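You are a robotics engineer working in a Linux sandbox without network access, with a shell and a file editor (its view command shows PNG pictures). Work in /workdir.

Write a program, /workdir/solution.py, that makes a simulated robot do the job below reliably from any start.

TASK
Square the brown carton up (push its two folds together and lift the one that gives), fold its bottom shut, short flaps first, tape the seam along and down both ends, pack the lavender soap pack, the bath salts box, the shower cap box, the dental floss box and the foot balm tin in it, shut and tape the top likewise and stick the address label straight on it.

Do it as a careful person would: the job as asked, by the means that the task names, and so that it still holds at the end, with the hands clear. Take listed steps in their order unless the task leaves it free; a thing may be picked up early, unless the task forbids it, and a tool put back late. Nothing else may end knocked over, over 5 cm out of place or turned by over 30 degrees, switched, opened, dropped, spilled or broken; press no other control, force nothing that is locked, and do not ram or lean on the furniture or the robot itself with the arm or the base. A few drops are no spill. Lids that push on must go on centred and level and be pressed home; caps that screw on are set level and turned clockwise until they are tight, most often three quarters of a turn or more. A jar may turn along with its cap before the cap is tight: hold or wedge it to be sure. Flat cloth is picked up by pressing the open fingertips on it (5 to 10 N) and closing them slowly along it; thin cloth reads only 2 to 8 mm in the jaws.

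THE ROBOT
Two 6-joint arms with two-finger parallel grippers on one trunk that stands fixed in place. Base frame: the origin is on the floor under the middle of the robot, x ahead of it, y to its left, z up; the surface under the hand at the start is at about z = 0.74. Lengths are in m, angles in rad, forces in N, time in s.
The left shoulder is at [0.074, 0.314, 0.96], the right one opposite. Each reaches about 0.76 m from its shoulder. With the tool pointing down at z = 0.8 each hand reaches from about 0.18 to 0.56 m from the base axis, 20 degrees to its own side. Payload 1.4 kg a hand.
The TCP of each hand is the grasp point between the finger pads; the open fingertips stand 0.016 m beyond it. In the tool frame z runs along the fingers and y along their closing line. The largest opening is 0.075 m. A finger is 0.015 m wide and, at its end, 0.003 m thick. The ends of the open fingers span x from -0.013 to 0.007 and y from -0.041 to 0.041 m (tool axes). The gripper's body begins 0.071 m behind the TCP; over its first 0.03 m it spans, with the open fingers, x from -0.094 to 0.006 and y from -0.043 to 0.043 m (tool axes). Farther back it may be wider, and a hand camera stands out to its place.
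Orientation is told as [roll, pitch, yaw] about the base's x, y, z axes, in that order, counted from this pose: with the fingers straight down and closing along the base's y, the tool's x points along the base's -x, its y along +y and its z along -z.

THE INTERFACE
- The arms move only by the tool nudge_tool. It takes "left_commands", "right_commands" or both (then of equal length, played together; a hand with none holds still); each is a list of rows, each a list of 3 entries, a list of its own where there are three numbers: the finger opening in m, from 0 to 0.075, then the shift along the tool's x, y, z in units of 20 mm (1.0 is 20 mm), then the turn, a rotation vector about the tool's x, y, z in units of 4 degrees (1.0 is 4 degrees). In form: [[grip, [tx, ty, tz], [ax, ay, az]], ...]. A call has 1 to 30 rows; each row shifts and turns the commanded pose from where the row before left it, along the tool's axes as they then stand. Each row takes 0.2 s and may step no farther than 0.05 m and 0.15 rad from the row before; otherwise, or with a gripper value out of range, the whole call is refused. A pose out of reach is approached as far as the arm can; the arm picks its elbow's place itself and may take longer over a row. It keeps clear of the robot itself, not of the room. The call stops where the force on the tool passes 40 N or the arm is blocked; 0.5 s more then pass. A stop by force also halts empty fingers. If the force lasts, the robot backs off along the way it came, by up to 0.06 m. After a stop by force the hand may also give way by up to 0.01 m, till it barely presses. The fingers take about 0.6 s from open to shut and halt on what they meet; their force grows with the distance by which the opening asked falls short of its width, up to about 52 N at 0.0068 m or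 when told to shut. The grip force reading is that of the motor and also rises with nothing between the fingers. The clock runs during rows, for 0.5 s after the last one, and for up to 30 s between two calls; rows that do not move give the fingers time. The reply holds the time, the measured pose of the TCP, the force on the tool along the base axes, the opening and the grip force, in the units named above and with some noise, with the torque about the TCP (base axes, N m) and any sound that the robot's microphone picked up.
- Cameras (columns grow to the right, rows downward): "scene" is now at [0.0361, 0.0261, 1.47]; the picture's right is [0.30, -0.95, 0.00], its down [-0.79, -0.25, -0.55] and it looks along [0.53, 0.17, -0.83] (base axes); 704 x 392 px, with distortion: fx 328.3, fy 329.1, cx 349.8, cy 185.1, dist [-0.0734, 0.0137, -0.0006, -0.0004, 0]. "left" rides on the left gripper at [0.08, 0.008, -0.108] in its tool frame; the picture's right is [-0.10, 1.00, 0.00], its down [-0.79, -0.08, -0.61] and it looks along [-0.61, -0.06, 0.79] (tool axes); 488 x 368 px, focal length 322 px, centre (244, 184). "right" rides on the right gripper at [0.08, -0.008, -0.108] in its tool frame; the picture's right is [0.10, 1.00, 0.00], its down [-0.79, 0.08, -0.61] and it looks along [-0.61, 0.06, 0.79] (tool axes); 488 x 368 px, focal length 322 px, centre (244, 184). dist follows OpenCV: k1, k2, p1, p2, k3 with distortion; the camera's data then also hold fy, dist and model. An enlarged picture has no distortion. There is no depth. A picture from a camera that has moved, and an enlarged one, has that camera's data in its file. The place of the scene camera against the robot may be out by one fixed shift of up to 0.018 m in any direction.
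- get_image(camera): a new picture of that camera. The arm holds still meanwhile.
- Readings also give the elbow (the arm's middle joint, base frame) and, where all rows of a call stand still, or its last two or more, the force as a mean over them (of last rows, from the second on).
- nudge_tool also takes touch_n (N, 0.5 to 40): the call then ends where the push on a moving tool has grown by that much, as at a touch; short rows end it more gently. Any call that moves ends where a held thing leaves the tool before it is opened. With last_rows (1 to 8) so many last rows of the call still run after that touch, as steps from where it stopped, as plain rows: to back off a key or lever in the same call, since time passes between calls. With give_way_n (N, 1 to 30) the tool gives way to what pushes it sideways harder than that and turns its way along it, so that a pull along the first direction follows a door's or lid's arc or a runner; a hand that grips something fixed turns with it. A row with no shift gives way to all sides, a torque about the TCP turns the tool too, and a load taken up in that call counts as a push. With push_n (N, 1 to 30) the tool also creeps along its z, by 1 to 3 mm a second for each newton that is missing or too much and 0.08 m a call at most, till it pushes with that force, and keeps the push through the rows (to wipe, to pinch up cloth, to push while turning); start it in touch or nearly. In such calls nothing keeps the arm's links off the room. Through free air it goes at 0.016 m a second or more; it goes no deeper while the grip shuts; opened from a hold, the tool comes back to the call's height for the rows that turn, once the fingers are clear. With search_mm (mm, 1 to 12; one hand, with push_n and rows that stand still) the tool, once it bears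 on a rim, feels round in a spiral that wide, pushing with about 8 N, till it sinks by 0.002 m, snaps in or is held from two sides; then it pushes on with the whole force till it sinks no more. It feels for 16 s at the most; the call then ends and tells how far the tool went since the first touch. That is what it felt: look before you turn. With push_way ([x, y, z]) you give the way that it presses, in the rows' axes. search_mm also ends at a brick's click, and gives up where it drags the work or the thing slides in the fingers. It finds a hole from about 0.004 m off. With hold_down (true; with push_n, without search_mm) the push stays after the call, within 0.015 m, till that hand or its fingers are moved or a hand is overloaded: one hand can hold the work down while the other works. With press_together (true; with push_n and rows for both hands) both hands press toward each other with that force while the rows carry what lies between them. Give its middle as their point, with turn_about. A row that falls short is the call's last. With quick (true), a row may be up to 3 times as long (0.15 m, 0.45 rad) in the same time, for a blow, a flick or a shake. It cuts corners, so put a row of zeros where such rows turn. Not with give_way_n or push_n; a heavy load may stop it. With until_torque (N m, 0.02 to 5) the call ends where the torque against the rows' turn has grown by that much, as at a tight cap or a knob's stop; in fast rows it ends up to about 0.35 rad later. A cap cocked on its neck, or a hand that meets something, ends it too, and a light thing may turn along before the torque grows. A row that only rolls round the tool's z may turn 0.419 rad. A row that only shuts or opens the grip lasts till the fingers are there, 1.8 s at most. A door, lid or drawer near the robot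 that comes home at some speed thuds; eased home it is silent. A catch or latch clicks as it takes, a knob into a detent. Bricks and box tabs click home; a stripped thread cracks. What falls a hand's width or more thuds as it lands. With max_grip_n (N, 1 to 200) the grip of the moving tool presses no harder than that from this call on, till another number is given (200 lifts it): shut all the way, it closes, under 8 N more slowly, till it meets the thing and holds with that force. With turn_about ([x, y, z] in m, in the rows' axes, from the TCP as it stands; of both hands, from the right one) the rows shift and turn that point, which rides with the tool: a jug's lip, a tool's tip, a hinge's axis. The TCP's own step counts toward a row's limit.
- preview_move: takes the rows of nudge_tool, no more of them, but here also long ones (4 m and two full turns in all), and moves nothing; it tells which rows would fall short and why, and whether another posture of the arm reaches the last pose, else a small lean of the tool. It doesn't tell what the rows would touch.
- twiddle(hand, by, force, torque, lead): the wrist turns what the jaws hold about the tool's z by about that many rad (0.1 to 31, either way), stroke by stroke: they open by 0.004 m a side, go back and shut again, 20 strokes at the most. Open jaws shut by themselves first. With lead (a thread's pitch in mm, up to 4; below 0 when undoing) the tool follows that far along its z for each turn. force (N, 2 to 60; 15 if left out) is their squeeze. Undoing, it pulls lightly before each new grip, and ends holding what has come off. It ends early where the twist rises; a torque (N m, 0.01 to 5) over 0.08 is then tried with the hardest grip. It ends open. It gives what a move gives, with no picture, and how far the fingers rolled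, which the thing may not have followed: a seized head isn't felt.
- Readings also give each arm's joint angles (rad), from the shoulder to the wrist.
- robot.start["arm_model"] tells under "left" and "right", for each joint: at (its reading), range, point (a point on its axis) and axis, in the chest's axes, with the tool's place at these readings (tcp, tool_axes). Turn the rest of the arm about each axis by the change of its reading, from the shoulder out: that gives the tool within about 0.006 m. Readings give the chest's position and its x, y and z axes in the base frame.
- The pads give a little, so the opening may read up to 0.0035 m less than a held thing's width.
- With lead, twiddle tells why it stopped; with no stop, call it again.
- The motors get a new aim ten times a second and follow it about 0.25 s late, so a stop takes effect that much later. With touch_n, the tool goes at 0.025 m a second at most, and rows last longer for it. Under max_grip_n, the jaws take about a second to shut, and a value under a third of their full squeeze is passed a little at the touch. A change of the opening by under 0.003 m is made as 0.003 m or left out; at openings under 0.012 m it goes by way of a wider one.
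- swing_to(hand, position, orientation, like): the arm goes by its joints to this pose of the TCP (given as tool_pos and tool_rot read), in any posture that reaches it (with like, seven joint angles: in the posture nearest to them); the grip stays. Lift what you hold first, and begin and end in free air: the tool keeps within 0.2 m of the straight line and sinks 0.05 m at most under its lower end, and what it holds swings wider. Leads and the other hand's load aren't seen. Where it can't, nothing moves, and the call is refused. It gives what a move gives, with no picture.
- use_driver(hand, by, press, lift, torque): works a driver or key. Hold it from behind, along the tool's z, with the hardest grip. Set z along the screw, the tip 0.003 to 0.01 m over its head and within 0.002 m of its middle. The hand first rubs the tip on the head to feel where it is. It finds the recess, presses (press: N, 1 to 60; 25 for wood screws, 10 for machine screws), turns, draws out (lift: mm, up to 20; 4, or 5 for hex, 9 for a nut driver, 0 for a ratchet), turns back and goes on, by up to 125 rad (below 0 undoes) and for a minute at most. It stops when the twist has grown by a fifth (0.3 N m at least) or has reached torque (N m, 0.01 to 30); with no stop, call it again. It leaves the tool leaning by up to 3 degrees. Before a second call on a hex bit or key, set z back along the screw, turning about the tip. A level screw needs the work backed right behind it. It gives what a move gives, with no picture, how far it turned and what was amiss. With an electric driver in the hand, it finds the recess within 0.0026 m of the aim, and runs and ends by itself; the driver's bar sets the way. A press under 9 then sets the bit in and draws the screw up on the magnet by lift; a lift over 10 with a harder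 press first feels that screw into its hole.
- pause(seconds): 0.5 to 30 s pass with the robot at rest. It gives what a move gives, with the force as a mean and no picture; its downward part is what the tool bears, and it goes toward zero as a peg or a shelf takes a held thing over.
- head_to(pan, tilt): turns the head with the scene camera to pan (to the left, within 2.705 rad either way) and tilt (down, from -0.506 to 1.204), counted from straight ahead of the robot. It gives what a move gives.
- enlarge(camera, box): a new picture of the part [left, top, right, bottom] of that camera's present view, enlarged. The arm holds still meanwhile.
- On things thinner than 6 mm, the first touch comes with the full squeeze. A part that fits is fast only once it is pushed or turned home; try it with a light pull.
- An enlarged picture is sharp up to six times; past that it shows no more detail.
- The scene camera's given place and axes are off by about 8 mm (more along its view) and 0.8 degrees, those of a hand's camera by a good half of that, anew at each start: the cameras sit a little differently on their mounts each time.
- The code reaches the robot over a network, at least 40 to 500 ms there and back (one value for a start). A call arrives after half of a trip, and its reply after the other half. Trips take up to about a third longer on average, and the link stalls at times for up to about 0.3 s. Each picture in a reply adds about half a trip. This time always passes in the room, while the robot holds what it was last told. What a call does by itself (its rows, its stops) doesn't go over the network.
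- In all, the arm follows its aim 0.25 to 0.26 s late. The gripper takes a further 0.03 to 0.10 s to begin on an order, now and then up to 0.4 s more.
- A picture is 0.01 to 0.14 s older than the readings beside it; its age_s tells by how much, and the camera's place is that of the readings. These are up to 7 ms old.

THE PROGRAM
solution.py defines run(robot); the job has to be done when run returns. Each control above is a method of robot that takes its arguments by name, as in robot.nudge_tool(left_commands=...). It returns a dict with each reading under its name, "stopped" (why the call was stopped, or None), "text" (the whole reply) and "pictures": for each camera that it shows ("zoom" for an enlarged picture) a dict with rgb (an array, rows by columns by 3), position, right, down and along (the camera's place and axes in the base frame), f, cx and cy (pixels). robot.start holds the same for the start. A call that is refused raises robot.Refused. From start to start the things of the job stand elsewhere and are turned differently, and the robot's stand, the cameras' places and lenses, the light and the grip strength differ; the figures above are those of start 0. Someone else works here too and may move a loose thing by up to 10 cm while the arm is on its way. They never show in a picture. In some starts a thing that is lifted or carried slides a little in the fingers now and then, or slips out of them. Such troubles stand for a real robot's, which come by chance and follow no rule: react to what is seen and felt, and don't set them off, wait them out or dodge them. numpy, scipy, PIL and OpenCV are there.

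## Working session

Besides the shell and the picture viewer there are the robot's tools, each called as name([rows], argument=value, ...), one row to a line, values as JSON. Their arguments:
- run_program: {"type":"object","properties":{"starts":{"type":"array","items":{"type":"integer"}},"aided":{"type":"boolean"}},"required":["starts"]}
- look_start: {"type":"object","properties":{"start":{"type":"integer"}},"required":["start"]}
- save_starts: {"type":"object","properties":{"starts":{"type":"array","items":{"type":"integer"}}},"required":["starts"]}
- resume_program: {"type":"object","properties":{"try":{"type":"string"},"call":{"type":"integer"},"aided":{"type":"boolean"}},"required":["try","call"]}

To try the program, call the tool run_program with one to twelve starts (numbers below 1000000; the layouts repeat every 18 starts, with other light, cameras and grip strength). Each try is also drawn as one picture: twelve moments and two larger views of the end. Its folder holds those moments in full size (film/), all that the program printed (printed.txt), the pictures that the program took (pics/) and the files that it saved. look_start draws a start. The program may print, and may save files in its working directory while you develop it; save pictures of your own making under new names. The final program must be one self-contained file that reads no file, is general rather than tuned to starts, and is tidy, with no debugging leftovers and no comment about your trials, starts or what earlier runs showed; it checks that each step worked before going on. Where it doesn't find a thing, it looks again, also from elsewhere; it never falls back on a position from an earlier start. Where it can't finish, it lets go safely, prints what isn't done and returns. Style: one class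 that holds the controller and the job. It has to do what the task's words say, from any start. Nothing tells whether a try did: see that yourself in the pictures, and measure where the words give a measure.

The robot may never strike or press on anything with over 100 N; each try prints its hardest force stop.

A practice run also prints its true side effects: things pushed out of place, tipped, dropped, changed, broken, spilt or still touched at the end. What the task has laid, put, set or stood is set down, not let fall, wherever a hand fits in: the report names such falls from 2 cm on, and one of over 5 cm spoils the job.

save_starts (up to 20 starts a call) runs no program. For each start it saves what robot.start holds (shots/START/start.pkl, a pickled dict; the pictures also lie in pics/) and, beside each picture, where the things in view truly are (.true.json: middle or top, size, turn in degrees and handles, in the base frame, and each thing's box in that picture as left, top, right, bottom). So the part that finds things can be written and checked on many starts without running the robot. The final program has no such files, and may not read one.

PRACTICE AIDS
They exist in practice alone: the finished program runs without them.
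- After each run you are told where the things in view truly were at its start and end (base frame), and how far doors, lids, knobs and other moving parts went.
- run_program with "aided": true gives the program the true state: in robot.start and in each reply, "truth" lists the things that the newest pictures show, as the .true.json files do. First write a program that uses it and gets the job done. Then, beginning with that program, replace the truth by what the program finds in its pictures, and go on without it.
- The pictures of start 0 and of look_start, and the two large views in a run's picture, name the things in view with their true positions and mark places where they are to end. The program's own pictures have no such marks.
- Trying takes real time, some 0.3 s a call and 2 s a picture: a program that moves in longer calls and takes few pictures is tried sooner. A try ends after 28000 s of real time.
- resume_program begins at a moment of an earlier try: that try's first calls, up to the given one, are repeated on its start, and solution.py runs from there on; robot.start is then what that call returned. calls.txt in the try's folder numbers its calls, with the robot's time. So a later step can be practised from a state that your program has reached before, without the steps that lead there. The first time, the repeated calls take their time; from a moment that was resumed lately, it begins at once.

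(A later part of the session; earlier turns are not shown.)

```bash
cd /workdir; cat src/g_pack.py src/x_dev.py
```

```text
    # ---------------------------------------------------------------- packing the goods

    def spread_flaps(self):
        """Both hands reach into the carton and push its short flaps outward, out of the way of the packing."""
        first = self.flaps[UPPER, 1::2].max()
        start, end, height, angles = FLAP * np.sin(first * DEG) + 0.024, -0.03, 0.042, vec(first, first, -62)

        def ways(carton, inward, heights, *leans):
            return {hand: short_hinge(carton, hand) @ moved(0, inward, heights) @ leaning(*lean)
                    for hand, lean in zip(HANDS, (leans[:3], leans[3:]))}

        def rating(carton, *leans):
            poses = ways(carton, vec(start, start, end), vec(0.1, height, height), *leans)
            options = dict(ignore=(), opening=0, more=placed(carton, carton_panels(90.0, [[0, angles] * 2, [0] * 4])[4:8]))
            room = np.minimum(self.rate('left', poses['left'], other=inverse('right', poses['right'])[0], **options),
                              self.rate('right', poses['right'], other=False, **options))
            return np.minimum(room, 0.012) - 5e-5 * (leans[1] + leans[4])[:, 0]

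        leans = self.arrange(rating, [(-180, 180), (0, 35), (-180, 180)] * 2, 0.004)
        inward, heights = glide([(start, 0.1), (start, height), (end, height), (end, height), (start, height), (start, 0.1)],
                                (5, 10, 15, 6, 4))
        forces = np.r_[np.zeros(8), np.linspace(0, 3.6, 7), np.full(15, 3.6), np.linspace(2, 0, 3), np.zeros(7)]
        poses = ways(self.carton, inward, heights, *leans)
        for hand in HANDS:
            self.travel(hand, poses[hand][-1], 0)
        self.confirm()
        for part in (slice(0, 30), slice(30, 40)):
            self.play({hand: self.steps(hand, poses[hand][part], push=np.outer(forces[part], short_hinge(self.carton, hand)[:3, :3] @ vec(0, -0.9, -0.4))) for hand in HANDS})
            self.rep('spread', 0.2)
        self.flaps[UPPER, 1::2] = -15
        self.look_over(8)

    def stowing_rate(self, carton, size, spot, along, tilt, *way):
        """The room that the left hand has as it sets one of the goods down in the carton."""
        walls = []
        for wall, half in enumerate([LENGTH / 2, WIDTH / 2] * 2):
            flap = flap_frame(self.shear, wall, self.flaps[UPPER, wall])
            walls += placed(carton, [block((-half, -0.06, -0.05), (half, 0, HINGE[wall % 2]), wall_frame(self.shear, wall)),
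                                     block((-half, -0.06, 0), (half, CARD / 2, FLAP), flap)])
        things = way_in(carton, size, spot, vec(0, 0.1, 0.2, 0.32, 0.45, 0.6, 0.8, 1), *way)
        middle, half = box_of(size * (vec(0.8, 0.8, 1) if size[0] == size[1] else 1))
        poses, options = things @ goods_grasp(size, along, tilt), dict(opening=size[1] + 0.01, other=False)
        room = np.min([self.rate('left', poses, {'table', *GOODS}, more=walls, **options),
                       self.rate('left', poses[:, :2], set(self.room), more=placed(carton, self.packed.values()), **options) + 0.004]
                      + [block_distance(wall, apply(things @ middle, CORNERS * half)).min((-1, -2)) + 0.002 for wall in walls], 0)
        return np.minimum(room, 0.012) - 5e-5 * (np.abs(way[0]) + np.abs(way[1]) + 2 * np.abs(way[2]) + 0.2 * np.abs(way[5]))[:, 0]

    def packing_rate(self, carton, side=None):
        """How well the carton stands for the left arm, with a given side (or either) of it away from that arm."""
        way = place(carton) - vec(0.06, 0.3, 0)
        turn = yaw_of(carton) + 90 * (side or 1) - np.arctan2(way[..., 1], way[..., 0]) / DEG
        askew, rim = np.abs(wrap(turn, 360 if side else 180)), rim_of(carton, vec(0.114, 0.079, 0.05))
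        apart = [0.1 * (block_distance(self.room[name][0], rim).min(-1) - 0.02) for name in GOODS if name in self.room]
        reach = np.abs(np.hypot(way[..., 0], way[..., 1]) - 0.475)
        return np.min([0.0005 * (22 - askew), 0.01 - 0.2 * np.maximum(reach - 0.055, 0)] + apart, 0).ravel()

    def picking_rate(self, name, thing, grasp, opening):
        return self.rate('left', raised(thing @ grasp, vec(0, 0.04, 0.08)), ('table', name), opening=opening, other=False,
                         more=self.panels()[:8])

    def shift(self, name):
        """Takes one of the goods in whatever way there is room for, and sets it down where there is more."""
        size, thing = self.sizes[name], self.things[name]
        step, carton = 90 if size[0] < 0.065 else 180, placed(self.carton, [self.hull()])[0]

        def rating(turn, askew, tilt, x, y, yaw):
            spot, grasp = flat_pose(x, y, yaw), spun(Z, askew) @ turned_grasp(size, turn, 0, tilt, step)
            points = apply(spot, box_points(size))
            there = np.min([self.picking_rate(name, spot, grasp, OPEN),
                            self.picking_rate(name, spot, turned_grasp(size, 0, 0, 25), OPEN),
                            self.free_space(points, (name,)) - 0.01, block_distance(carton, points).min((-1, -2)) - 0.02,
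                            self.on_table(points).min((-1, -2)) - 0.01], 0)
            return (np.minimum(self.picking_rate(name, thing, grasp, OPEN), there).clip(None, 0.015) + 0.2 * there.clip(None, 0.03)
                    - (3e-4 * np.abs(askew) + 2e-5 * np.abs(tilt))[:, 0])

        (turn, askew, tilt, *spot), rate = self.search(
            rating, [(-180, 180), (-15, 15), (-30, 62), (0.25, 0.55), (0, 0.6), (-180, 180)], 0.015)
        print('!shift', name, r1([turn, askew, tilt], 1), np.round(spot, 2), r1([rate]))
        self.demand(rate, f'take the {name}')
        self.take('left', name, spun(Z, askew) @ turned_grasp(size, turn, 0, tilt, step), OPEN)
        self.lay('left', flat_pose(*spot))
        self.park('left')

    def pack(self, name):
        """Packs a thing in the row along the wall that lies away from the left arm. Each row has a wall of its own."""
        if name in self.packed:
            return
        if self.flaps[UPPER, 1::2].max() > -2:
            self.spread_flaps()
        row = next(row for row in ROWS if name in row)
        side = next((np.sign(T[1, 3]) * (1 if other in row else -1) for other, (T, _) in self.packed.items()), None)
        self.arrange(lambda carton, spare: self.packing_rate(carton + 0 * spare[..., None, None], side), [(0, 1)], 0.004,
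                     360 if side else 180)

        def rating(turn, along, tilt, *way):
            picking = self.picking_rate(name, self.things[name], turned_grasp(size, turn, along, tilt), opening)
            stowing = self.stowing_rate(self.carton, size, row[name], along, tilt, *way)
            return np.minimum(stowing, picking - 0.004) + 0.05 * np.minimum(picking, 0.025)

        for attempt in range(3):
            self.find(name)
            size, opening = self.sizes[name], min(self.sizes[name][1] + 0.024, OPEN)
            ranges = PACKING_RANGES[:2] + [(-35, 35) if size[0] == size[1] else (-8, 8)] + PACKING_RANGES[3:]
            (turn, along, tilt, *way), rate = self.search(rating, [(-180, 180)] + ranges, 0.005)
            print('!pack', name, np.round([turn, along, tilt, *way], 2), r1([rate]))
            if rate > 0.003 - 0.004 * attempt or attempt == 2:
                break
            if rate > self.search(partial(self.stowing_rate, self.carton, size, row[name]), ranges)[1] - 0.003:
                break
            self.shift(name)
        self.demand(rate, f'pack the {name}')
        self.take('left', name, turned_grasp(size, turn, along, tilt), opening)
        shares = np.r_[np.linspace(1, 0.2, 9), 0.13, 0.08, 0.04, 0.015, 0, -0.005]
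        poses = way_in(self.carton, size, row[name], shares, *way) @ goods_grasp(size, along, tilt)
        self.travel('left', poses[0])
        self.rep('over', 0, C=floor_of(self.carton)); self.dheld(name)
        self.glance('left'); self.dheld(name)
        for first, last in ((0, 4), (4, 7), (7, 10), (10, 15)):
            self.check_grip('left')
            self.follow('left', poses[first:last])
            lag = np.linalg.norm(place(self.tool('left') - poses[last - 1]))
            print('!lag', r1(place(inv(floor_of(self.carton)) @ self.tool('left') - inv(floor_of(self.carton)) @ poses[last - 1])), end='')
            if lag > 0.012 * (1 + self.failures):
                self.follow('left', poses[last - 1::-1])
                raise Trouble(f'the hand catches on the carton with the {name}')
        self.rep('down', 0, C=floor_of(self.carton))
        self.load['left'] = None
        self.release('left', min(self.state['left_grip_width'] + 0.011, OPEN))
        self.follow('left', poses[-2::-1])
        if not self.lies_in_carton(name):
            self.find(name)
            raise Trouble(f'the {name} is not in the carton')

    def views_inside(self):
        self.look_over()
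        yield self.scene_picture(place(self.carton), 0.18)
        for q in self.viewpoints('left', place(self.carton), 3, 20):
            self.travel('left', forward('left', q))
            yield self.hand_picture('left')

    def lies_in_carton(self, name):
        """Looks for a thing's colour on the carton's floor, and notes the thing as packed where it shows."""
        hue, spread, levels, _ = LOOKS[name]
        points = vec(np.arange(-0.11, 0.11, 0.002)[:, None], np.arange(-0.074, 0.075, 0.002), self.sizes[name][2])
        for picture in self.views_inside():
            floor, (hues, saturation, _) = floor_of(self.carton), colours(picture['rgb'])
            alike = (np.abs(wrap(hues - hue)) < spread) * (saturation > levels[1]) * picture['clear']
            seen = sample(alike, project(picture, apply(floor, points))) > 0.9
            t = self.truth(name); print('!in', picture['hand'], seen.sum(), seen.any() and r1(points[seen].mean(0)), t and (r1(apply(inv(floor),t['centre'])),t['yaw'],t['tilt']))
            if seen.sum() > 100:
                spot = floor @ moved(*points[seen].mean(0)[:2], 0)
                self.packed[name], = placed(inv(self.carton) @ spot, [box_of(self.sizes[name])])
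                self.weight += 0.5
                return True
        return False
    # dev helpers
    def truth(s,name):
        for t in s.state.get('truth',[]):
            if t['name']==name: return t
    def dfound(s,name,p):
        t=s.truth({'carton':'brown carton','gun':'blue tape gun','label':'address label'}.get(name,name));F=s.things[name];e=''
        if t:
            G=flat_pose(*t['centre'][:2],t['yaw']);G=G@moved(.075,0,0) if name=='carton' else G@spun(Z,90) if name=='label' else G
            e=r1(place(F)[:2]-place(G)[:2])+[round(wrap(yaw_of(F)-yaw_of(G),180 if name in GOODS else 360))]
        print('found',name.split()[0],(p['hand'] or 's')[0],r1(F[:2,3])+[round(yaw_of(F))],e,round(s.misfit*1e3))
    def dstep(s,n,name):
        if n<getattr(s,'dfirst',0): return True
        if n>LAST: raise Stop()
        s.dfirst=n;s.dn=0
        if n: s.dsave('s%d'%n)
        print('\n#',n,name,'t=%d'%s.state['clock'],'cpu=%d'%time.process_time())
    def dtrouble(s,t):
        import traceback
        print('? step',s.dfirst,str(t)[:150],*[f'{f.name}:{f.lineno}' for f in traceback.extract_tb(t.__traceback__)[1:]][:4]);s.dn+=1
        if s.overview is not None: s.scene_picture()
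        if s.dn>=TRIES: raise Stop()
    def angles(s):
        out=[]
        for t in s.state.get('truth',[]):
            if 'now' in t and abs(t['now'])>=3 and abs(t['now']-90)>=3 and 'back wall' not in t['name']: out.append(''.join(w[0] for w in t['name'].split()[2:]).upper()+'=%g'%t['now'])
            if t['name']=='brown carton': out.append(f"C{r1(t['centre'])}y{t['yaw']:g}t{t['tilt']}".replace(' ',''))
        return ' '.join(sorted(out))
    def dsave(s,tag):
        d={k:v for k,v in s.__dict__.items() if k not in('robot','state')}
        d['overview']={k:(v if k in('f','cx','cy','pose','given','hand') else np.zeros((392,704,0))) for k,v in d['overview'].items()}
        s.state.update(s.robot.pause(seconds=.5));d['_clock']=s.state['clock']
        pickle.dump(d,open(tag+'.pkl','wb'))
    def dcheck(s):
        (c,r),(d,t)=[arm_balls(h,inverse(h,s.command[h])[0],s.opening[h]) for h in HANDS]
        g=ball_gap(c,r,d,t)
        m=min(inverse(h,s.command[h])[1] for h in HANDS)
        p=min((block_distance(o,a[4:])-b[4:]).min() for o in s.room['robot'] for a,b in((c,r),(d,t)))
        f=sys._getframe()
        while f.f_back and f.f_code.co_name in('dcheck','play','move','follow'):f=f.f_back
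        if g<.012 or m<.012 or p<.008: print('!cmdgap',r1([g,m,p]),f.f_code.co_name,f.f_lineno)
    def dwatch(s):
        W=s.__dict__.setdefault('dw',{});f=sys._getframe(2);names=[]
        while f and f.f_code.co_name not in('work','go','run'):
            if f.f_code.co_name not in('play','move','follow','<lambda>'): names.append(f'{f.f_code.co_name}:{f.f_lineno}')
            f=f.f_back
        who=' '.join(names[:3]);[print('?said',l[:110],who) for l in s.state['text'].split('\n') if l and not l.startswith(('clock','left_','right_','left joints','right joints','chest','head pan','heard','truth','(')) and not s.state['stopped']];mine=[c[0] for c in s.carried.values() if c]
        for t in s.state.get('truth',[]):
            n=t['name']
            if 'centre' not in t or 'now' in t or 'inside' in n or 'plug' in n: continue
            v=np.r_[np.array(t['centre'])*1e3,t.get('yaw',0),t.get('tilt',0)];d=v-W.setdefault(n,v);d[3]=wrap(d[3])
            if np.abs(d).max()>3:
                W[n]=v
                busy=any(w.split(':')[0] in('tip_over','carry','drag','slide_flat','square_up') for w in names[:2]) and not who.startswith('travel')
                if any(m in n for m in mine) or busy and ('carton' in n or n in s.packed): continue
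                print('MOVED',n,r1(d,1),who)
    def dheld(s,name):
        t,c=s.truth(name),s.truth('brown carton')
        if t and c:
            mine=s.tool('left')@inv(s.carried['left'][1])@moved(0,0,s.sizes[name][2]/2);front=s.carton@wall_frame(90.,0)@moved(0,-CARD/2,0)
            print('!held err',r1((np.array(t['centre'])-c['centre']-place(mine)+place(front))@floor_of(s.carton)[:3,:3]))
    def dload(s):
        import base64
        s.load=dict.fromkeys(HANDS);s.stands=[];s.sizes=dict(GOODS);s.trims={h:np.zeros(6) for h in HANDS};s.__dict__.update(pickle.loads(base64.b64decode(STATE)))
        if 'gun_home' in s.__dict__: s.homes={'gun':s.gun_home}
    def rollrep(s,S):
        RP=apply(inv(TAPING),ROLLER);L=inv(S)@s.tool('right')@inv(TAPING)
        print('[',*r1(s.roller(S)),'t',*r1(s.rolling[7:]),s.state.get('text','').partition('heard:')[2].split('\n')[0],end=']')
    def rep(s,t,w=.22,P=None,C=None):
        C=s.carton if C is None else C
        if w: s.scene_picture(place(C) if P is None else P,w)
        print(t,*[f"{h[0]}{r1(apply(inv(C),s.tip(h)))}F{r1(s.force(h)@C[:3,:3],1)}w{s.state[h+'_grip_width']*1e3:.1f}".replace(' ','') for h in HANDS],s.angles(),s.state['stopped'][:60] if s.state.get('stopped') else '')

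import pickle,json,time,sys,builtins
LOG=[]
def print(*a,end='\n',**k):
    t=' '.join(map(str,a))+end;LOG.append(t)
    if QUIET<2 or t.lstrip()[:1] in '?NT': builtins.print(t,end='')
QUIET=0
LAST,TRIES=99,4
class Stop(Exception): pass
def go(robot):
    s=resume(robot) if 'STATE' in globals() else Packer(robot)
    try: s.work()
    except Stop: pass
    finally: open('log.txt','w').write(''.join(LOG))
    return s
np.set_printoptions(precision=4,suppress=True,linewidth=170)
def r1(a,k=1e3): return [int(round(float(x)*k)) for x in np.ravel(a)]
def resume(robot):
    s=Packer.__new__(Packer);s.robot=robot;s.state=dict(robot.start);s.random=np.random.default_rng(0);s.dload();return s
```

```bash
cd /workdir; cat src/a_head.py
```

```text
from contextlib import suppress
from functools import partial

import cv2
import numpy as np
from scipy.optimize import least_squares
from scipy.sparse.csgraph import dijkstra
from scipy.spatial.transform import Rotation

X, Y, Z = np.eye(3)
DEG = np.pi / 180
TABLE = 0.74
SIDE = {'left': 1, 'right': -1}
HANDS = tuple(SIDE)
OTHER = {'left': 'right', 'right': 'left'}
DOWN = np.diag([-1.0, 1.0, -1.0])

# Arm: link lengths, joint ranges, joint stiffness and the lead that overcomes each joint's friction.
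UPPER_ARM, FOREARM, FOREARM_BEND = 0.264, np.hypot(0.245, 0.06), np.arctan2(0.06, 0.245)
WRIST_DROP, WRIST_TO_TCP = 0.074, np.array([0.044, 0.0, 0.1663])
Q_MIN = np.array([-2.583, -1.536, 0.035, -1.536, 0.035, -2.059])
Q_MAX = np.array([3.019, 2.059, 3.054, 1.536, 3.107, 2.059])
STIFFNESS = np.array([80.0, 80.0, 80.0, 10.0, 10.0, 10.0])
FRICTION_LEAD = np.array([0.005, 0.012, 0.009, 0.010, 0.007, 0.006])
# How far the six joints and the camera's mount (place, turn) are likely to be from what is read.
ARM_ERRORS = np.array([0.016, 0.01, 0.016, 0.038, 0.02, 0.04] + [0.005] * 6)
POSTURE_ERRORS = np.array([0.014, 0.012, 0.016, 0.025, 0.025, 0.02])
TIP, OPEN = 0.016, 0.075

# Balls (x, y, z, radius) that fill the palm and one finger, in tool axes.
PALM = np.array([(-.044, 0, -.135, .033), (-.044, 0, -.105, .033), (-.075, 0, -.092, .02),
                 (.08, 0, -.114, .02), (.048, 0, -.116, .012), (.02, 0, -.116, .014)]
                + [(x, y, -.072, .015) for x in (-.009, -.032, -.056, -.079) for y in (-.029, .029)])
FINGER = np.array([(x, .011, -.054, .013) for x in (-.009, -.032, -.056, -.079)]
                  + [(-.007, .008, -.033, .01), (-.026, .008, -.033, .01), (-.045, .007, -.033, .009),
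                     (-.005, .003, -.014, .007), (-.018, .003, -.014, .007), (-.031, .003, -.016, .007),
                     (-.003, .002, 0, .005), (-.015, .002, 0, .005), (-.003, .001, .012, .004)])
# An arm's balls by their numbers: upper arm, forearm, wrist, palm, camera, rail and the two fingers.
LIMBS = np.split(np.arange(56), (4, 12, 16, 19, 22, 30, 43))
FINGERTIPS = np.r_[LIMBS[6][-6:], LIMBS[7][-6:]]


class Trouble(Exception):
    """A step of the job did not work."""


# Geometry. Nearly all of it also works on arrays of points, angles and poses.

def vec(*values):
    return np.stack(np.broadcast_arrays(*values), -1).astype(float)


def unit(v):
    return np.asarray(v, float) / np.linalg.norm(v, axis=-1, keepdims=True)


def from_rotvec(w):
    return Rotation.from_rotvec(np.reshape(w, (-1, 3))).as_matrix().reshape(np.shape(w) + (3,))


def rotvec(R):
    return Rotation.from_matrix(R.reshape(-1, 3, 3)).as_rotvec().reshape(R.shape[:-1])


def wrap(angle, period=360):
    return (angle + period / 2) % period - period / 2


def pose(p=(0, 0, 0), R=np.eye(3)):
    T = np.zeros(np.broadcast_shapes(np.shape(p)[:-1], R.shape[:-2]) + (4, 4))
    T[..., :3, :3], T[..., :3, 3], T[..., 3, 3] = R, p, 1
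    return T


def moved(x, y, z):
    return pose(vec(x, y, z))


def spun(axis, degrees):
    return pose(R=from_rotvec(np.multiply.outer(degrees, axis) * DEG))


def flat_pose(x, y, yaw, z=TABLE):
    return moved(x, y, z) @ spun(Z, yaw)


def place(T):
    return T[..., :3, 3]


def yaw_of(T):
    return np.arctan2(T[..., 1, 0], T[..., 0, 0]) / DEG


def inv(T):
    return np.linalg.inv(T)


def apply(T, points):
    points = np.asarray(points, float)
    return points @ np.swapaxes(T[..., :3, :3], -1, -2) + (place(T) if points.ndim == 1 else place(T)[..., None, :])


def raised(T, height):
    return moved(0, 0, height) @ T


def leaning(azimuth, tilt, spin=0):
    """A tool pose with the fingertips at the origin, leaning from straight down toward an azimuth."""
    return spun(Z, azimuth) @ spun(-Y, tilt) @ pose(R=DOWN) @ spun(-Z, spin) @ moved(0, 0, -TIP)


def between(start, end, share):
    share = np.asarray(share, float)[..., None]
    w = rotvec((inv(start) @ end)[..., :3, :3])
    return pose(place(start) + share * (place(end) - place(start)), start[..., :3, :3] @ from_rotvec(share * w))


def line(start, end, step=0.02, turn_step=0.1):
    """Poses along the straight way from start to end, without start."""
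    change = inv(start) @ end
    count = np.ceil(max(np.linalg.norm(place(change)) / step, np.linalg.norm(rotvec(change[:3, :3])) / turn_step, 1))
    return between(start, end, np.arange(1, count + 1) / count)


def joined(*ways):
    """One way (..., poses, 4, 4) out of several, one after the other."""
    ways = [way[None] if way.ndim == 2 else way for way in ways]
    front = np.broadcast_shapes(*(way.shape[:-3] for way in ways))
    return np.concatenate([np.broadcast_to(way, front + way.shape[-3:]) for way in ways], -3)


def chain(hand, q):
    """Points on the joint axes, the axes, the TCP and the tool axes for joint angles (..., 6)."""
    side, q = SIDE[hand], np.asarray(q, float)
    q0, q1, q2, q3, q4, q5 = (q[..., i, None] for i in range(6))
    out = np.cos(q0) * X - side * np.sin(q0) * Y
    across = np.cross(Z, out)

    def risen(angle):
        return np.sin(angle) * out + np.cos(angle) * Z

    base = vec(0.06, 0.3 * side, 0.96) + 0 * out
    shoulder = base + 0.02 * out
    elbow = shoulder + UPPER_ARM * risen(q1)
    knuckle = elbow + FOREARM * risen(q1 + q2 - FOREARM_BEND)
    up, ahead = risen(q1 + q2 + q3 - np.pi), risen(q1 + q2 + q3 - np.pi / 2)
    wrist = knuckle - WRIST_DROP * up
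    yaw, roll = side * (q4 - np.pi / 2), side * q5
    back = np.cos(yaw) * up - np.sin(yaw) * across
    beside = np.cos(yaw) * across + np.sin(yaw) * up
    R = np.stack([-np.cos(roll) * ahead - np.sin(roll) * beside,
                  np.cos(roll) * beside - np.sin(roll) * ahead, -back], -1)
    points = np.stack([base, shoulder, elbow, knuckle, wrist, wrist], -2)
    axes = np.stack([-side * Z + 0 * out, across, across, across, side * ahead, side * back], -2)
    return points, axes, wrist + R @ WRIST_TO_TCP, R


def forward(hand, q):
    return pose(*chain(hand, q)[2:])


def inverse(hand, T):
    """Joint angles for tool poses (..., 4, 4) and their least margin to a limit (below 0: out of reach)."""
    side, R = SIDE[hand], T[..., :3, :3]
    d = T[..., :3, 3] - R @ WRIST_TO_TCP - vec(0.06, 0.3 * side, 0.96)
    azimuth = np.arctan2(d[..., 1], d[..., 0])
    out = np.cos(azimuth)[..., None] * X + np.sin(azimuth)[..., None] * Y
    across = np.cross(Z, out)
    back = -R[..., 2]
    pitch = np.arctan2((back * out).sum(-1), back[..., 2])
    yaw = -np.arcsin(np.clip((back * across).sum(-1), -1, 1))
    roll = np.arctan2(-(R[..., 0] * across).sum(-1), (R[..., 1] * across).sum(-1))
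    r = np.hypot(d[..., 0], d[..., 1]) - 0.02 + WRIST_DROP * np.sin(pitch)
    z = d[..., 2] + WRIST_DROP * np.cos(pitch)
    cosine = (r * r + z * z - UPPER_ARM ** 2 - FOREARM ** 2) / (2 * UPPER_ARM * FOREARM)
    bend = np.arccos(np.clip(cosine, -1, 1))
    q1 = np.arctan2(r, z) - np.arctan2(FOREARM * np.sin(bend), UPPER_ARM + FOREARM * np.cos(bend))
    q2 = bend + FOREARM_BEND
    wrist = wrap(pitch - q1 - q2 + np.pi, 2 * np.pi)
    q = np.stack([-side * azimuth, q1, q2, wrist, np.pi / 2 + side * yaw, side * roll], -1)
    margin = np.minimum(np.minimum(q - Q_MIN, Q_MAX - q).min(-1), bend - 0.25)
    return q, margin - np.maximum(np.abs(cosine) - 1, 0)


def bend_for(hand, q, push):
    """How far the joints give under a push: a force, then its place on the tool, then a moment."""
    if push is None:
        return 0
    points, axes, tcp, R = chain(hand, q)
    size = push.shape[-1]
    at = tcp + (R @ (Z * TIP if size == 3 else push[..., 3:6])[..., None])[..., 0]
    torques = (np.cross(axes, at[..., None, :] - points) * push[..., None, :3]).sum(-1)
    return (torques + ((axes * push[..., None, 6:]).sum(-1) if size == 9 else 0)) / STIFFNESS


def arm_balls(hand, q, opening, extra=None):
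    """Centres (..., n, 3) and radii of the balls that fill an arm and what it holds."""
    points, axes, tcp, R = chain(hand, q)
    shoulder, elbow, knuckle, wrist = (points[..., i, :] for i in range(1, 5))
    along = unit(knuckle - elbow)
    above = np.cos(FOREARM_BEND) * np.cross(along, axes[..., 2, :]) + np.sin(FOREARM_BEND) * along
    root, ahead = elbow + 0.06 * above, axes[..., 4, :] * SIDE[hand]
    balls = [(shoulder + (elbow - shoulder) * t, .045) for t in (.3, .55, .8, 1)]
    balls += [(elbow + (knuckle - elbow) * t + 0.01 * above, r) for t, r in ((.22, .052), (.44, .044))]
    balls += [(root + (knuckle - root) * t, r)
              for t, r in ((.1, .048), (.3, .043), (.5, .04), (.7, .037), (.85, .037), (1, .042))]
    balls += [(wrist + .062 * ahead, .042), (wrist + .05 * ahead + .04 * unit(knuckle - wrist), .04),
              (wrist, .036), (wrist + .03 * ahead, .036)]
    finger = FINGER + vec(0, opening / 2, 0, 0)
    local = np.vstack([PALM, finger, finger * vec(1, -1, 1, 1)] + ([] if extra is None else [extra]))
    centres = tcp[..., None, :] + local[:, :3] @ np.swapaxes(R, -1, -2)
    return (np.concatenate([np.stack([c for c, _ in balls], -2), centres], -2),
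            np.r_[[r for _, r in balls], local[:, 3]])


def ball_gap(centres, radii, others, sizes):
    a, b = centres.astype(np.float32), np.swapaxes(others, -1, -2).astype(np.float32)
    gaps = a @ (-2 * b)
    gaps += np.einsum('...i,...i', a, a)[..., None]
    gaps += np.einsum('...ij,...ij->...j', b, b)[..., None, :] + 1e-6
    np.sqrt(gaps, out=gaps)
    gaps -= (radii[:, None] + sizes).astype(np.float32)
    return gaps.reshape(gaps.shape[:-2] + (-1,)).min(-1)


def commanded_gap(left, left_push, right, right_push):
    """The least gap between the arms as they are commanded in order to push. The robot refuses to let it close."""
    balls = []
    for hand, poses, push in (('left', left, left_push), ('right', right, right_push)):
        q = inverse(hand, poses)[0]
        balls += arm_balls(hand, q + bend_for(hand, q, push), 0.03)
    return ball_gap(*balls).min(-1)


def block(low, high, T=np.eye(4)):
    """An obstacle: the pose of its middle and its half sizes."""
    low, high = vec(*low), vec(*high)
    return T @ pose((low + high) / 2), (high - low) / 2


def block_distance(obstacle, points):
    T, half = (np.asarray(part, np.float32) for part in obstacle)
    turn = np.swapaxes(T[..., :3, :3], -1, -2)
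    local = turn @ np.swapaxes(np.asarray(points, np.float32), -1, -2) - turn @ T[..., :3, 3:]
    x, y, z = (np.abs(local[..., i, :]) - half[i] for i in range(3))
    outside = np.sqrt(np.maximum(x, 0) ** 2 + np.maximum(y, 0) ** 2 + np.maximum(z, 0) ** 2)
    return outside + np.minimum(np.maximum(np.maximum(x, y), z), 0)


CORNERS = np.array([(x, y, z) for x in (-1, 1) for y in (-1, 1) for z in (-1, 1)], float)
# The robot's own trunk: the plate that bears the arms, and the head's mast.
PLATE, MAST = block((-0.2, -0.41, 0.855), (0.15, 0.41, 0.895)), block((-0.1, -0.05, 0.89), (0.05, 0.05, 1.55))
# The robot refuses any command that takes these balls round a hand into these parts of its trunk.
GUARDS = np.array([(-0.025, 0, -0.05, 0.094), (0.086, 0, -0.117, 0.045)])
GUARDED = [block((-0.2, -0.418, 0.792), (0.151, 0.418, 0.852))] + [block((0.015, y - 0.045, 0.85), (0.105, y + 0.045, 0.963))
                                                                   for y in (-0.3, 0.3)]

# Carton: inner length and width, card thickness, and for long and short flaps the hinge's distance from the middle.
# Its frame lies in its middle: x along the long walls, z toward the end that is worked on.
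# The shear is the angle between the front wall and the left one: 2 degrees when flat, 90 when square.
LENGTH, WIDTH, CARD, FLAP = 0.22, 0.15, 0.0035, 0.076
HINGE, SLOT, FLAT = (0.0503, 0.0461), 0.003, 2.0
OVERBEND, SLIDING, PINCH_PRESS, PINCH_GRIP = 135.0, 8.0, 23.0, 15
TOUCH, FOLD_FORCE, FOLD_OPENING, GRIP_DEPTH = 0.057, 3.7, 0.062, 0.027
FOLDING_RANGES = [(52, 65), (12, 32)] * 2
FRONT, RIGHT, BACK, LEFT = range(4)
UPPER, LOWER = range(2)


def wall_frame(shear, wall):
    """The middle of a wall's inner face: x along the wall, y inward."""
    if wall % 2:
        return spun(Z, 90 * wall - 90) @ moved(LENGTH / 2, 0, 0) @ spun(Z, shear)
    return spun(Z, 90 * wall) @ pose(-WIDTH / 2 * vec(np.cos(shear * DEG), np.sin(shear * DEG), 0))


def flap_frame(shear, wall, angle, end=UPPER):
    """The middle of a flap's hinge: x along it, z toward the flap's edge. The angle counts inward."""
    return wall_frame(shear, wall) @ spun(Y, 180 * end) @ moved(0, -CARD / 2, HINGE[wall % 2]) @ spun(-X, angle)


def carton_panels(shear, flaps=np.zeros((2, 4))):
    """The four walls, the upper flaps and the lower flaps as blocks."""
    halves = [LENGTH / 2, WIDTH / 2] * 2
    walls = [block((-half - 0.001, -CARD, -HINGE[i % 2]), (half + 0.001, 0, HINGE[i % 2]), wall_frame(shear, i))
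             for i, half in enumerate(halves)]
    return walls + [block((SLOT - half, -CARD / 2, 0), (half - SLOT, CARD / 2, FLAP),
                          flap_frame(shear, i, flaps[end][i], end))
                    for end in (UPPER, LOWER) for i, half in enumerate(halves)]


def standing(x, y, yaw, tilt=90.0, lift=0.0):
    """The carton's frame when it stands on its lower flaps, or, while flat, leans at a tilt from the table."""
    height = (HINGE[0] + FLAP) * np.sin(tilt * DEG) + (CARD + WIDTH / 2 * np.sin(FLAT * DEG)) * np.cos(tilt * DEG)
    return flat_pose(x, y, yaw, TABLE + height + lift) @ spun(X, 90 - tilt)


def lying(x, y, yaw):
    return standing(x, y, yaw, 0.0)


def carton_points(carton, shear):
    """Points spread over the walls and the straight flaps."""
    grid = vec(np.linspace(-0.5, 0.25, 4)[:, None], 0, vec(-0.126, -0.05, 0.05, 0.126)).reshape(-1, 3)
    return np.concatenate([apply(carton @ wall_frame(shear, wall), grid * ((LENGTH, WIDTH)[wall % 2], 0, 1))
                           for wall in range(4)], -2)


def corners_of(blocks):
    return np.concatenate([apply(T, CORNERS * half) for T, half in blocks], -2)


def rim_of(T, half):
    """Points on the edges of a block."""
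    steps = np.linspace(-1, 1, 5)
    grid = vec(steps[:, None, None], steps[:, None], steps).reshape(-1, 3)
    return apply(T, grid[(np.abs(grid) == 1).sum(1) > 1] * half)


def seam_of(carton):
    """The middle of the upper seam: x along it, toward the end that lies away from the robot and to its right."""
    return carton @ moved(0, 0, HINGE[0] + CARD / 2) @ spun(Z, 180 * (carton[..., 0, 0] < carton[..., 1, 0]))


def short_hinge(carton, hand):
    """The frame of the upright short flap on a hand's side."""
    return carton @ spun(Z, 180 * (carton[..., 1, 0] * SIDE[hand] < 0)) @ flap_frame(90.0, RIGHT, 0.0)


def folder(carton, hand, angle, first_tilt, last_tilt, gap=0.0):
    """The short flap on a hand's side at an angle, and the tool with both fingertips on its back."""
    hinge = short_hinge(carton, hand)
    tilt = first_tilt + (last_tilt - first_tilt) * np.clip((angle - 85) / 60, 0, 1)
    point = place(spun(-X, angle) @ moved(0, -0.008 - gap, TOUCH))
    return hinge @ spun(-X, angle), hinge @ pose(point) @ leaning(90, tilt) @ moved(0.003, 0, 0.006)
< truncated lines 337-375 >
... np.array([(x, HANDLE_Y, .029, .02) for x in (-.138, -.11, -.08, -.05)]
                     + [(.036 + .04 * np.cos(a), .008 + .04 * np.sin(a), z, .018)
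                        for a in np.arange(10) * np.pi / 5 for z in (.014, .044)]
                     + [(x, y, z, .014) for x, y in ((.1415, -.0505), (.11, -.036)) for z in (.012, .031, .048)])
# To tape with the gun, the hand takes it with the camera over the roll.
TAPING = moved(-0.036, HANDLE_Y, 0.007) @ leaning(0, 15, 180)
CARRYING_RANGES = [(-0.09, -0.055), (10, 45)]

# The roller's distance from the carton's middle on an end wall, the tape's length down it, the pitch that cuts.
ROLLED, TAIL, LAST_TAIL, CUTTING = LENGTH / 2 + CARD + ROLLER_RADIUS, 0.05, 0.057, 66.0
# Pitches of the gun and the place where the left hand changes its hold; then the left hand's two holds.
TAPING_RANGES = [(85, 105), (65, 100), (-0.01, 0.05), (60, 90), (22, 38), (22, 38),
                 (-0.08, -0.04), (15, 50), (-0.082, 0.04), (-110, 30), (20, 55), (40, 220)]
SHUTTING, HOLD_DOWN, HOLD_OPENING, LEAST_CREASE = 17.0, 13.0, 0.04, 33
# Where a lower long flap is gripped at its end; the ranges of a grip on a free edge and of the tipped carton's place.
CORNER_GRIP = 0.089
TIPPING_RANGES = [(-0.08, 0.08), (-1, 1), SKEWS, (0.3, 0.55), (-0.28, 0.15), (-120, 120)]


def pressing(surface, x, y, *lean):
    """The half open tool with its lower fingertip on a level surface."""
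    T = leaning(*lean)
    return surface @ moved(x, y, 0.001 + HOLD_OPENING / 2 * np.abs(T[..., 2, 1])) @ T


def lifted(T, times=1):
    """A tool pose drawn back along the fingers and upward."""
    return raised(T @ moved(0, 0, -0.018 * times), 0.012 * times)


def carrying(along, tilt):
    """A grasp for moving the gun on the table, with the camera over the handle."""
    return moved(along, HANDLE_Y, 0.007) @ leaning(0, tilt)


def corner_grip(wall, end, height, tilt):
    """The tool at one end of a long flap, reaching in through the slot between the flaps."""
    return flap_frame(90.0, wall, 0.0) @ flap_grip(end * CORNER_GRIP, height, end, 180 - tilt)


def roller_push(seam, along, upward):
    force = np.multiply(seam[..., :3, 0], along[..., None]) + upward[..., None] * Z
    return np.concatenate(np.broadcast_arrays(force, apply(inv(TAPING), ROLLER)), -1)


def gun_at(seam, x, z, pitch):
    """The gun with its roller's axis at x, z in the seam's plane and its head pitched down."""
    return seam @ moved(x, 0, z) @ spun(Y, pitch) @ spun(X, 90) @ pose(-ROLLER)


# The goods with their sizes, and the two rows in which they are packed: each thing's place along the carton.
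GOODS = {'lavender soap pack': vec(0.075, 0.05, 0.028), 'bath salts box': vec(0.07, 0.045, 0.038),
         'shower cap box': vec(0.062, 0.045, 0.022), 'dental floss box': vec(0.05, 0.045, 0.02),
         'foot balm tin': vec(0.051, 0.051, 0.025)}
ROWS = [{'lavender soap pack': 0.048, 'bath salts box': -0.05},
        {'shower cap box': 0.066, 'dental floss box': -0.072, 'foot balm tin': -0.006}]
ROW = 0.037
# Place and tilt of the grasp; turn, lean and pitch of the thing as it is set down; where the way into the carton begins.
PACKING_RANGES = [(-0.6, 0.6), (-20, 42), (-8, 8), (0, 18), (-10, 10), (-0.07, 0.07), (-0.05, 0.02), (-35, 5), (-1, 1)]
GOODS_GRIP, HOVER = 12, 2.7


def box_of(size):
    return block(size * (-0.5, -0.5, 0), size * (0.5, 0.5, 1))


def balls_of(grasp, size=None):
    """Balls, in tool axes, that fill the gun or a thing of a size."""
    balls = GUN_BALLS if size is None else vec(vec(-0.2, 0.2) * size[0], 0, size[2] / 2, 0.03)
    return np.column_stack([apply(inv(grasp), balls[:, :3]), balls[:, 3]])


def floor_of(carton):
    """The middle of the upright carton's floor: x along it, y away from the left shoulder."""
    away = ((place(carton) - vec(0.06, 0.3, 0)) * carton[..., :3, 1]).sum(-1)
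    return carton @ moved(0, 0, CARD / 2 - HINGE[1]) @ spun(Z, 180 * (away < 0))


def goods_grasp(size, along, tilt):
    return moved(along * (size[0] - 0.05), 0, min(size[2] - 0.014, 0.024)) @ leaning(0, tilt) @ moved(0.002, 0, 0)


def turned_grasp(size, turn, along, tilt, step=180):
    """A grasp on one of the goods, turned about it in steps, or freely if it is round."""
    return spun(Z, turn if size[0] == size[1] else step * np.round(turn / step)) @ goods_grasp(size, along, tilt)


def way_in(carton, size, spot, shares, spin, lean, pitch, start_x, start_y, start_lean, flip):
    """The poses of one of the goods on its way from above the flaps (share 1) to its place (share 0)."""
    turn = spun(Z, spin) @ spun(X, lean + start_lean * shares) @ spun(Y, pitch) @ spun(Z, 180 * (flip > 0))
    lift = (np.abs(turn[..., 2, :2]) * size[:2] / 2).sum(-1) + 0.185 * shares
    return floor_of(carton) @ moved(spot + start_x * shares, ROW + start_y * shares, lift) @ turn


# Address label: x along it, away from the end that sticks out of the feeder; how deep the fingers take that end.
LABEL, LABEL_DEPTH, FEEDER_TOP = vec(0.114, 0.076), 0.014, 0.075
FEEDER = [block((-0.034, -0.06, 0), (0.085, 0.06, FEEDER_TOP)), block((-0.057, -0.038, 0.07), (0, 0.038, FEEDER_TOP))]
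# The hand's azimuth and side, the label's pitch as it is taken and as it is laid, and its turn on the carton.
LABELLING_RANGES = [(-80, 80), (-1, 1), (3, 30), (15, 50), (-1, 1)]


def label_place(carton, turn, azimuth):
    """Where the label goes: along the seam and mostly on the flap on the hand's side."""
    return seam_of(carton) @ spun(Z, 180 * (turn > 0)) @ moved(0, -0.028 * np.sign(azimuth), 0)


def label_grip(azimuth, side, pitch, back=0.0, height=0.0):
    """The tool at the label's free end, in the label's frame, with that end bent up by a pitch."""
    sine = np.sin(azimuth * DEG)
    tip = moved(-0.01 * np.abs(sine), -0.022 * sine, 0) @ leaning(azimuth, 90, 90 * np.sign(side)) @ moved(0.003, 0, 0)
    return moved(LABEL_DEPTH - LABEL[0] / 2 - back, 0, height) @ spun(Y, pitch) @ tip


# The workplace, in a frame at the column's corner on the table: x into the niche, y along the column's face.
TABLE_FRONT, TABLE_LEFT, TABLE_RIGHT, TABLE_BACK = -0.325, 0.41, -0.81, 0.22
FURNITURE = [block((0, 0, -0.1), (0.7, TABLE_LEFT, 1.5)), block((-0.06, 0.28, 0.3), (0, 0.46, 1.5)),
             block((-1.5, -1.5, -1), (1, TABLE_RIGHT, 1.5)), block((TABLE_BACK, -1, 0), (0.7, 0, 0.35))]
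# Its lines at table height (x + iy), with the table to their left: beyond them it is brighter (0) or warmer (1).
TABLE_LINES = [(0.01j, 0.4j, 16, 0), (0.3, 0.01, 12, 0), (TABLE_LEFT * 1j - 0.01, TABLE_LEFT * 1j - 0.31, 8, 1),
               (TABLE_FRONT + 0.4j, TABLE_FRONT - 0.8j, 16, 1), (TABLE_RIGHT * 1j - 0.3, TABLE_RIGHT * 1j + 0.4, 8, 1)]


def ring(x, y, z, radius, count=24):
    angles = np.arange(count) * 2 * np.pi / count
    return vec(x + radius * np.cos(angles), y + radius * np.sin(angles), z)


def box_points(size):
    return corners_of([box_of(size)])


def hull_of(name, size):
    """Points of the hull of one of the goods that lies so as to have a size."""
    if name != 'foot balm tin':
        return box_points(size)
    tin = np.vstack([ring(0, 0, z * size.min(), size[0] / 2) for z in (-0.5, 0.5)])
    return (tin if size[0] == size[1] else tin[:, [0, 2, 1]]) + size[2] / 2 * Z


# How the things look: hue and its spread, saturations to try (brightnesses, for the label), points of their hull.
LOOKS = {'carton': (38, 14, (0.22, 0.3), box_points(vec(LENGTH + WIDTH + 0.002, 2 * (HINGE[0] + FLAP), 0.008))),
         'gun': (-148, 18, (0.3, 0.42), np.vstack([corners_of([block((-.151, -.028, .017), (-.025, -.008, .045))]),
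                                                    ring(0.036, 0.008, 0.052, 0.036)])),
         'handle': (-148, 18, (0.3, 0.42), corners_of([block((-0.063, -0.01, 0.017), (0.063, 0.01, 0.045))])),
         'label': (0, 180, (1.25, 1.6, 2.1, 2.7), box_points(vec(*LABEL, 0)) + FEEDER_TOP * Z),
         'lavender soap pack': (-87, 30, (0.2, 0.3), None),
         'shower cap box': (-23, 26, (0.2, 0.3), None),
         'foot balm tin': (22, 15, (0.5, 0.75), None),
         'dental floss box': (124, 28, (0.2, 0.3), None),
         'bath salts box': (176, 19, (0.25, 0.4), None)}
SHAPES = {'gun': GUN_BLOCKS, 'label': FEEDER}
THINGS = [*SHAPES, *GOODS]


def balanced(rgb):
    """A picture without its camera's colour cast."""
    some = rgb[::3, ::3]
    tints = np.log(some + 3.0) - np.log(some + 3.0).mean(-1, keepdims=True)
    grey = (np.abs(tints).max(-1) < 0.16) & (some.max(-1) < 250) & (some.min(-1) > 20)
    return (rgb / np.exp(np.median(np.vstack([tints[grey], np.zeros((200, 3))]), 0))).astype(np.float32)


def colours(rgb):
    """Hue, saturation and brightness, all from the logarithms of the three channels."""
    r, g, b = np.moveaxis(np.log(cv2.GaussianBlur(rgb, (0, 0), 0.7) + 3), -1, 0)
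    tint = r - (g + b) / 2 + 0.866j * (g - b)
    return np.angle(tint, deg=True), np.abs(tint), (r + g + b) / 3


def fit_hull(picture, pixels, shape):
    """The pose on the table at which a convex shape covers some pixels, the misfit, and the share in plain view."""
    top, eye, ways = TABLE + shape[:, 2].max(), place(picture['pose']), ring(0, 0, 0, 1, 48)
    reach = on_level(picture, pixels, top) @ ways.T
    ends = pixels[reach.argmax(0)]
    outward = unit(project(picture, on_level(picture, ends, top) + 0.002 * ways) - ends)
    plain = sample(picture['clear'], ends[:, None] + outward[:, None] * vec(2, 4)[:, None]).min(1) > 0.99
    spots = np.tile(np.r_[on_level(picture, pixels, top).mean(0)[:2], 0], (360, 1))
    levers = np.column_stack([ways[:, :2], np.ones(48)])
    for scale in (1, 0.02, 0.008, 0.004, 0.002):
        points = apply(flat_pose(spots[:, 0], spots[:, 1], np.arange(360) - 180), shape) - eye
        miss = reach.max(0) - ((eye + points * (top - eye[2]) / points[..., 2:]) @ ways.T).max(1) - spots[:, 2:]
        weights = np.where(plain | (miss > 0), 1, 0.002) / (1 + (miss / scale) ** 2)
        normal = np.einsum('ni,ij,ik->njk', weights, levers, levers) + np.diag([0.01, 0.01, 12])
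        spots += np.linalg.solve(normal, ((weights * miss) @ levers - 12 * spots * Z)[..., None])[..., 0]
    misfit = (np.minimum(np.abs(miss), 0.03) * (plain | (miss > 0))).sum(1) / max(plain.sum(), 1) + np.abs(spots[:, 2]) / 2
    best = misfit.argmin()
    return flat_pose(*spots[best, :2], best - 180), misfit[best], plain.mean()


def camera_pose(picture):
    axes = Rotation.from_matrix(np.column_stack([picture[k] for k in ('right', 'down', 'along')])).as_matrix()
    return pose(picture['position'], axes)


def project(picture, points):
    """Pixels (0 is the middle of the first one) of points in the base frame."""
    p = apply(inv(picture['pose']), points)
    x, y = (p[..., i] / np.maximum(p[..., 2], 0.01) for i in (0, 1))
    return np.stack([picture['cx'] + picture['f'] * x, picture['cy'] + picture['f'] * y], -1) - 0.5


def rays(picture, pixels):
    d = (np.asarray(pixels, float) + 0.5 - (picture['cx'], picture['cy'])) / picture['f']
    return unit(np.concatenate([d, np.ones_like(d[..., :1])], -1) @ picture['pose'][:3, :3].T)


def on_level(picture, pixels, z):
    d, eye = rays(picture, pixels), picture['pose'][:3, 3]
    return eye + d * (z - eye[2]) / d[..., 2:]


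def sample(image, pixels, outside=0):
    pixels = np.asarray(pixels, np.float32)
    return cv2.remap(image, pixels[..., 0], pixels[..., 1], cv2.INTER_LINEAR, borderValue=[outside] * 4)


def silhouette(picture, blocks, scale=1):
    mask = np.zeros(np.array(picture['rgb'].shape[:2]) * scale, np.uint8)
    for T, half in blocks:
        corners = (project(picture, apply(T, CORNERS * half)) + 0.5) * scale - 0.5
        cv2.fillConvexPoly(mask, cv2.convexHull(np.clip(corners * 8, -1e6, 1e6).astype(np.int32)), 255, shift=3)
    return mask


def outline(picture, blocks, spacing=0.008):
    """Points on the outline of some blocks: the block's number, the point in it, and the outward way in the picture."""
    numbers, points, normals, pixels = [], [], [], []
    for number, (T, half) in enumerate(blocks):
        eye = apply(inv(T), picture['pose'][:3, 3])
        for axis in np.flatnonzero(half > 0.005):
            b, c = (axis + 1) % 3, (axis + 2) % 3
            for sb, sc in ((1, 1), (1, -1), (-1, 1), (-1, -1)):
                if (sb * eye[b] > half[b]) == (sc * eye[c] > half[c]):
                    continue
                local = np.zeros((int(2 * half[axis] / spacing) + 1, 3))
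                local[:, axis] = np.linspace(0.003 - half[axis], half[axis] - 0.003, len(local))
                local[:, b], local[:, c] = sb * half[b], sc * half[c]
                at = project(picture, apply(T, local))
                way = unit(at[-1] - at[0] + 1e-9)
                normal = vec(way[1], -way[0])
                normal *= np.sign(normal @ (at.mean(0) - project(picture, T[:3, 3])))
                numbers += [number] * len(local)
                points += list(local)
                normals += [normal] * len(local)
                pixels += list(at)
    numbers, points, normals, pixels = map(np.array, (numbers, points, normals, pixels))
    beyond = pixels[:, None] + normals[:, None] * vec(1.0, 2.5, 4.5)[:, None]
    keep = sample(silhouette(picture, blocks, 2), beyond * 2 + 0.5).max(1) < 128
    return numbers[keep], points[keep], normals[keep], pixels[keep]


def card_map(rgb):
    """How much each pixel looks like brown card, from 0 to 1."""
    r, g, b = np.moveaxis(cv2.GaussianBlur(rgb, (0, 0), 0.6), -1, 0)
    total = r + g + b + 6
    warmth = (r - b) / total
    hue = (g - b) / np.maximum(r - b, 1)
    return (np.clip((warmth - 0.05) / 0.07, 0, 1) * np.clip((0.36 - warmth) / 0.05, 0, 1)
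            * np.clip((0.33 - np.abs(hue - 0.55)) / 0.1, 0, 1)).astype(np.float32)


def find_edges(picture, pixels, normals, reach):
    """Looks along the normals for the place where card ends. Gives the offsets and which of them count."""
    along = np.arange(-reach - 4, reach + 4.01, 0.5)
    sideways = normals[:, ::-1] * (1, -1)
    grid = pixels[:, None] + normals[:, None] * along[:, None]
    card = sum(sample(picture['card'], grid + k * sideways[:, None]) for k in (-1.5, 0, 1.5)) / 3
    clear = sample(picture['clear'], grid)
    total, hidden = np.cumsum(card, 1), np.cumsum(clear < 0.99, 1)
    score = (2 * total[:, 8:-8] - total[:, :-16] - total[:, 16:]) / 8
    score *= hidden[:, 16:] == hidden[:, :-16]
    best = (score - 0.3 * np.abs(along[8:-8]) / (reach + 2)).argmax(1)
    rows = np.arange(len(best))
    offset = along[8:-8][best] + 0.25
    near = pixels[:, None] + normals[:, None] * (offset[:, None] + np.arange(-3, 3.01, 0.5))[..., None]
    warm = sum(sample(picture['warm'], near + k * sideways[:, None]) for k in (-1.5, 0, 1.5))
    drop = np.maximum(warm[:, :-1] - warm[:, 1:], 0) ** 2
    offset += drop @ np.arange(-2.75, 3, 0.5) / (drop.sum(1) + 1e-6)
    return offset, score[rows, best] > 0.5
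```

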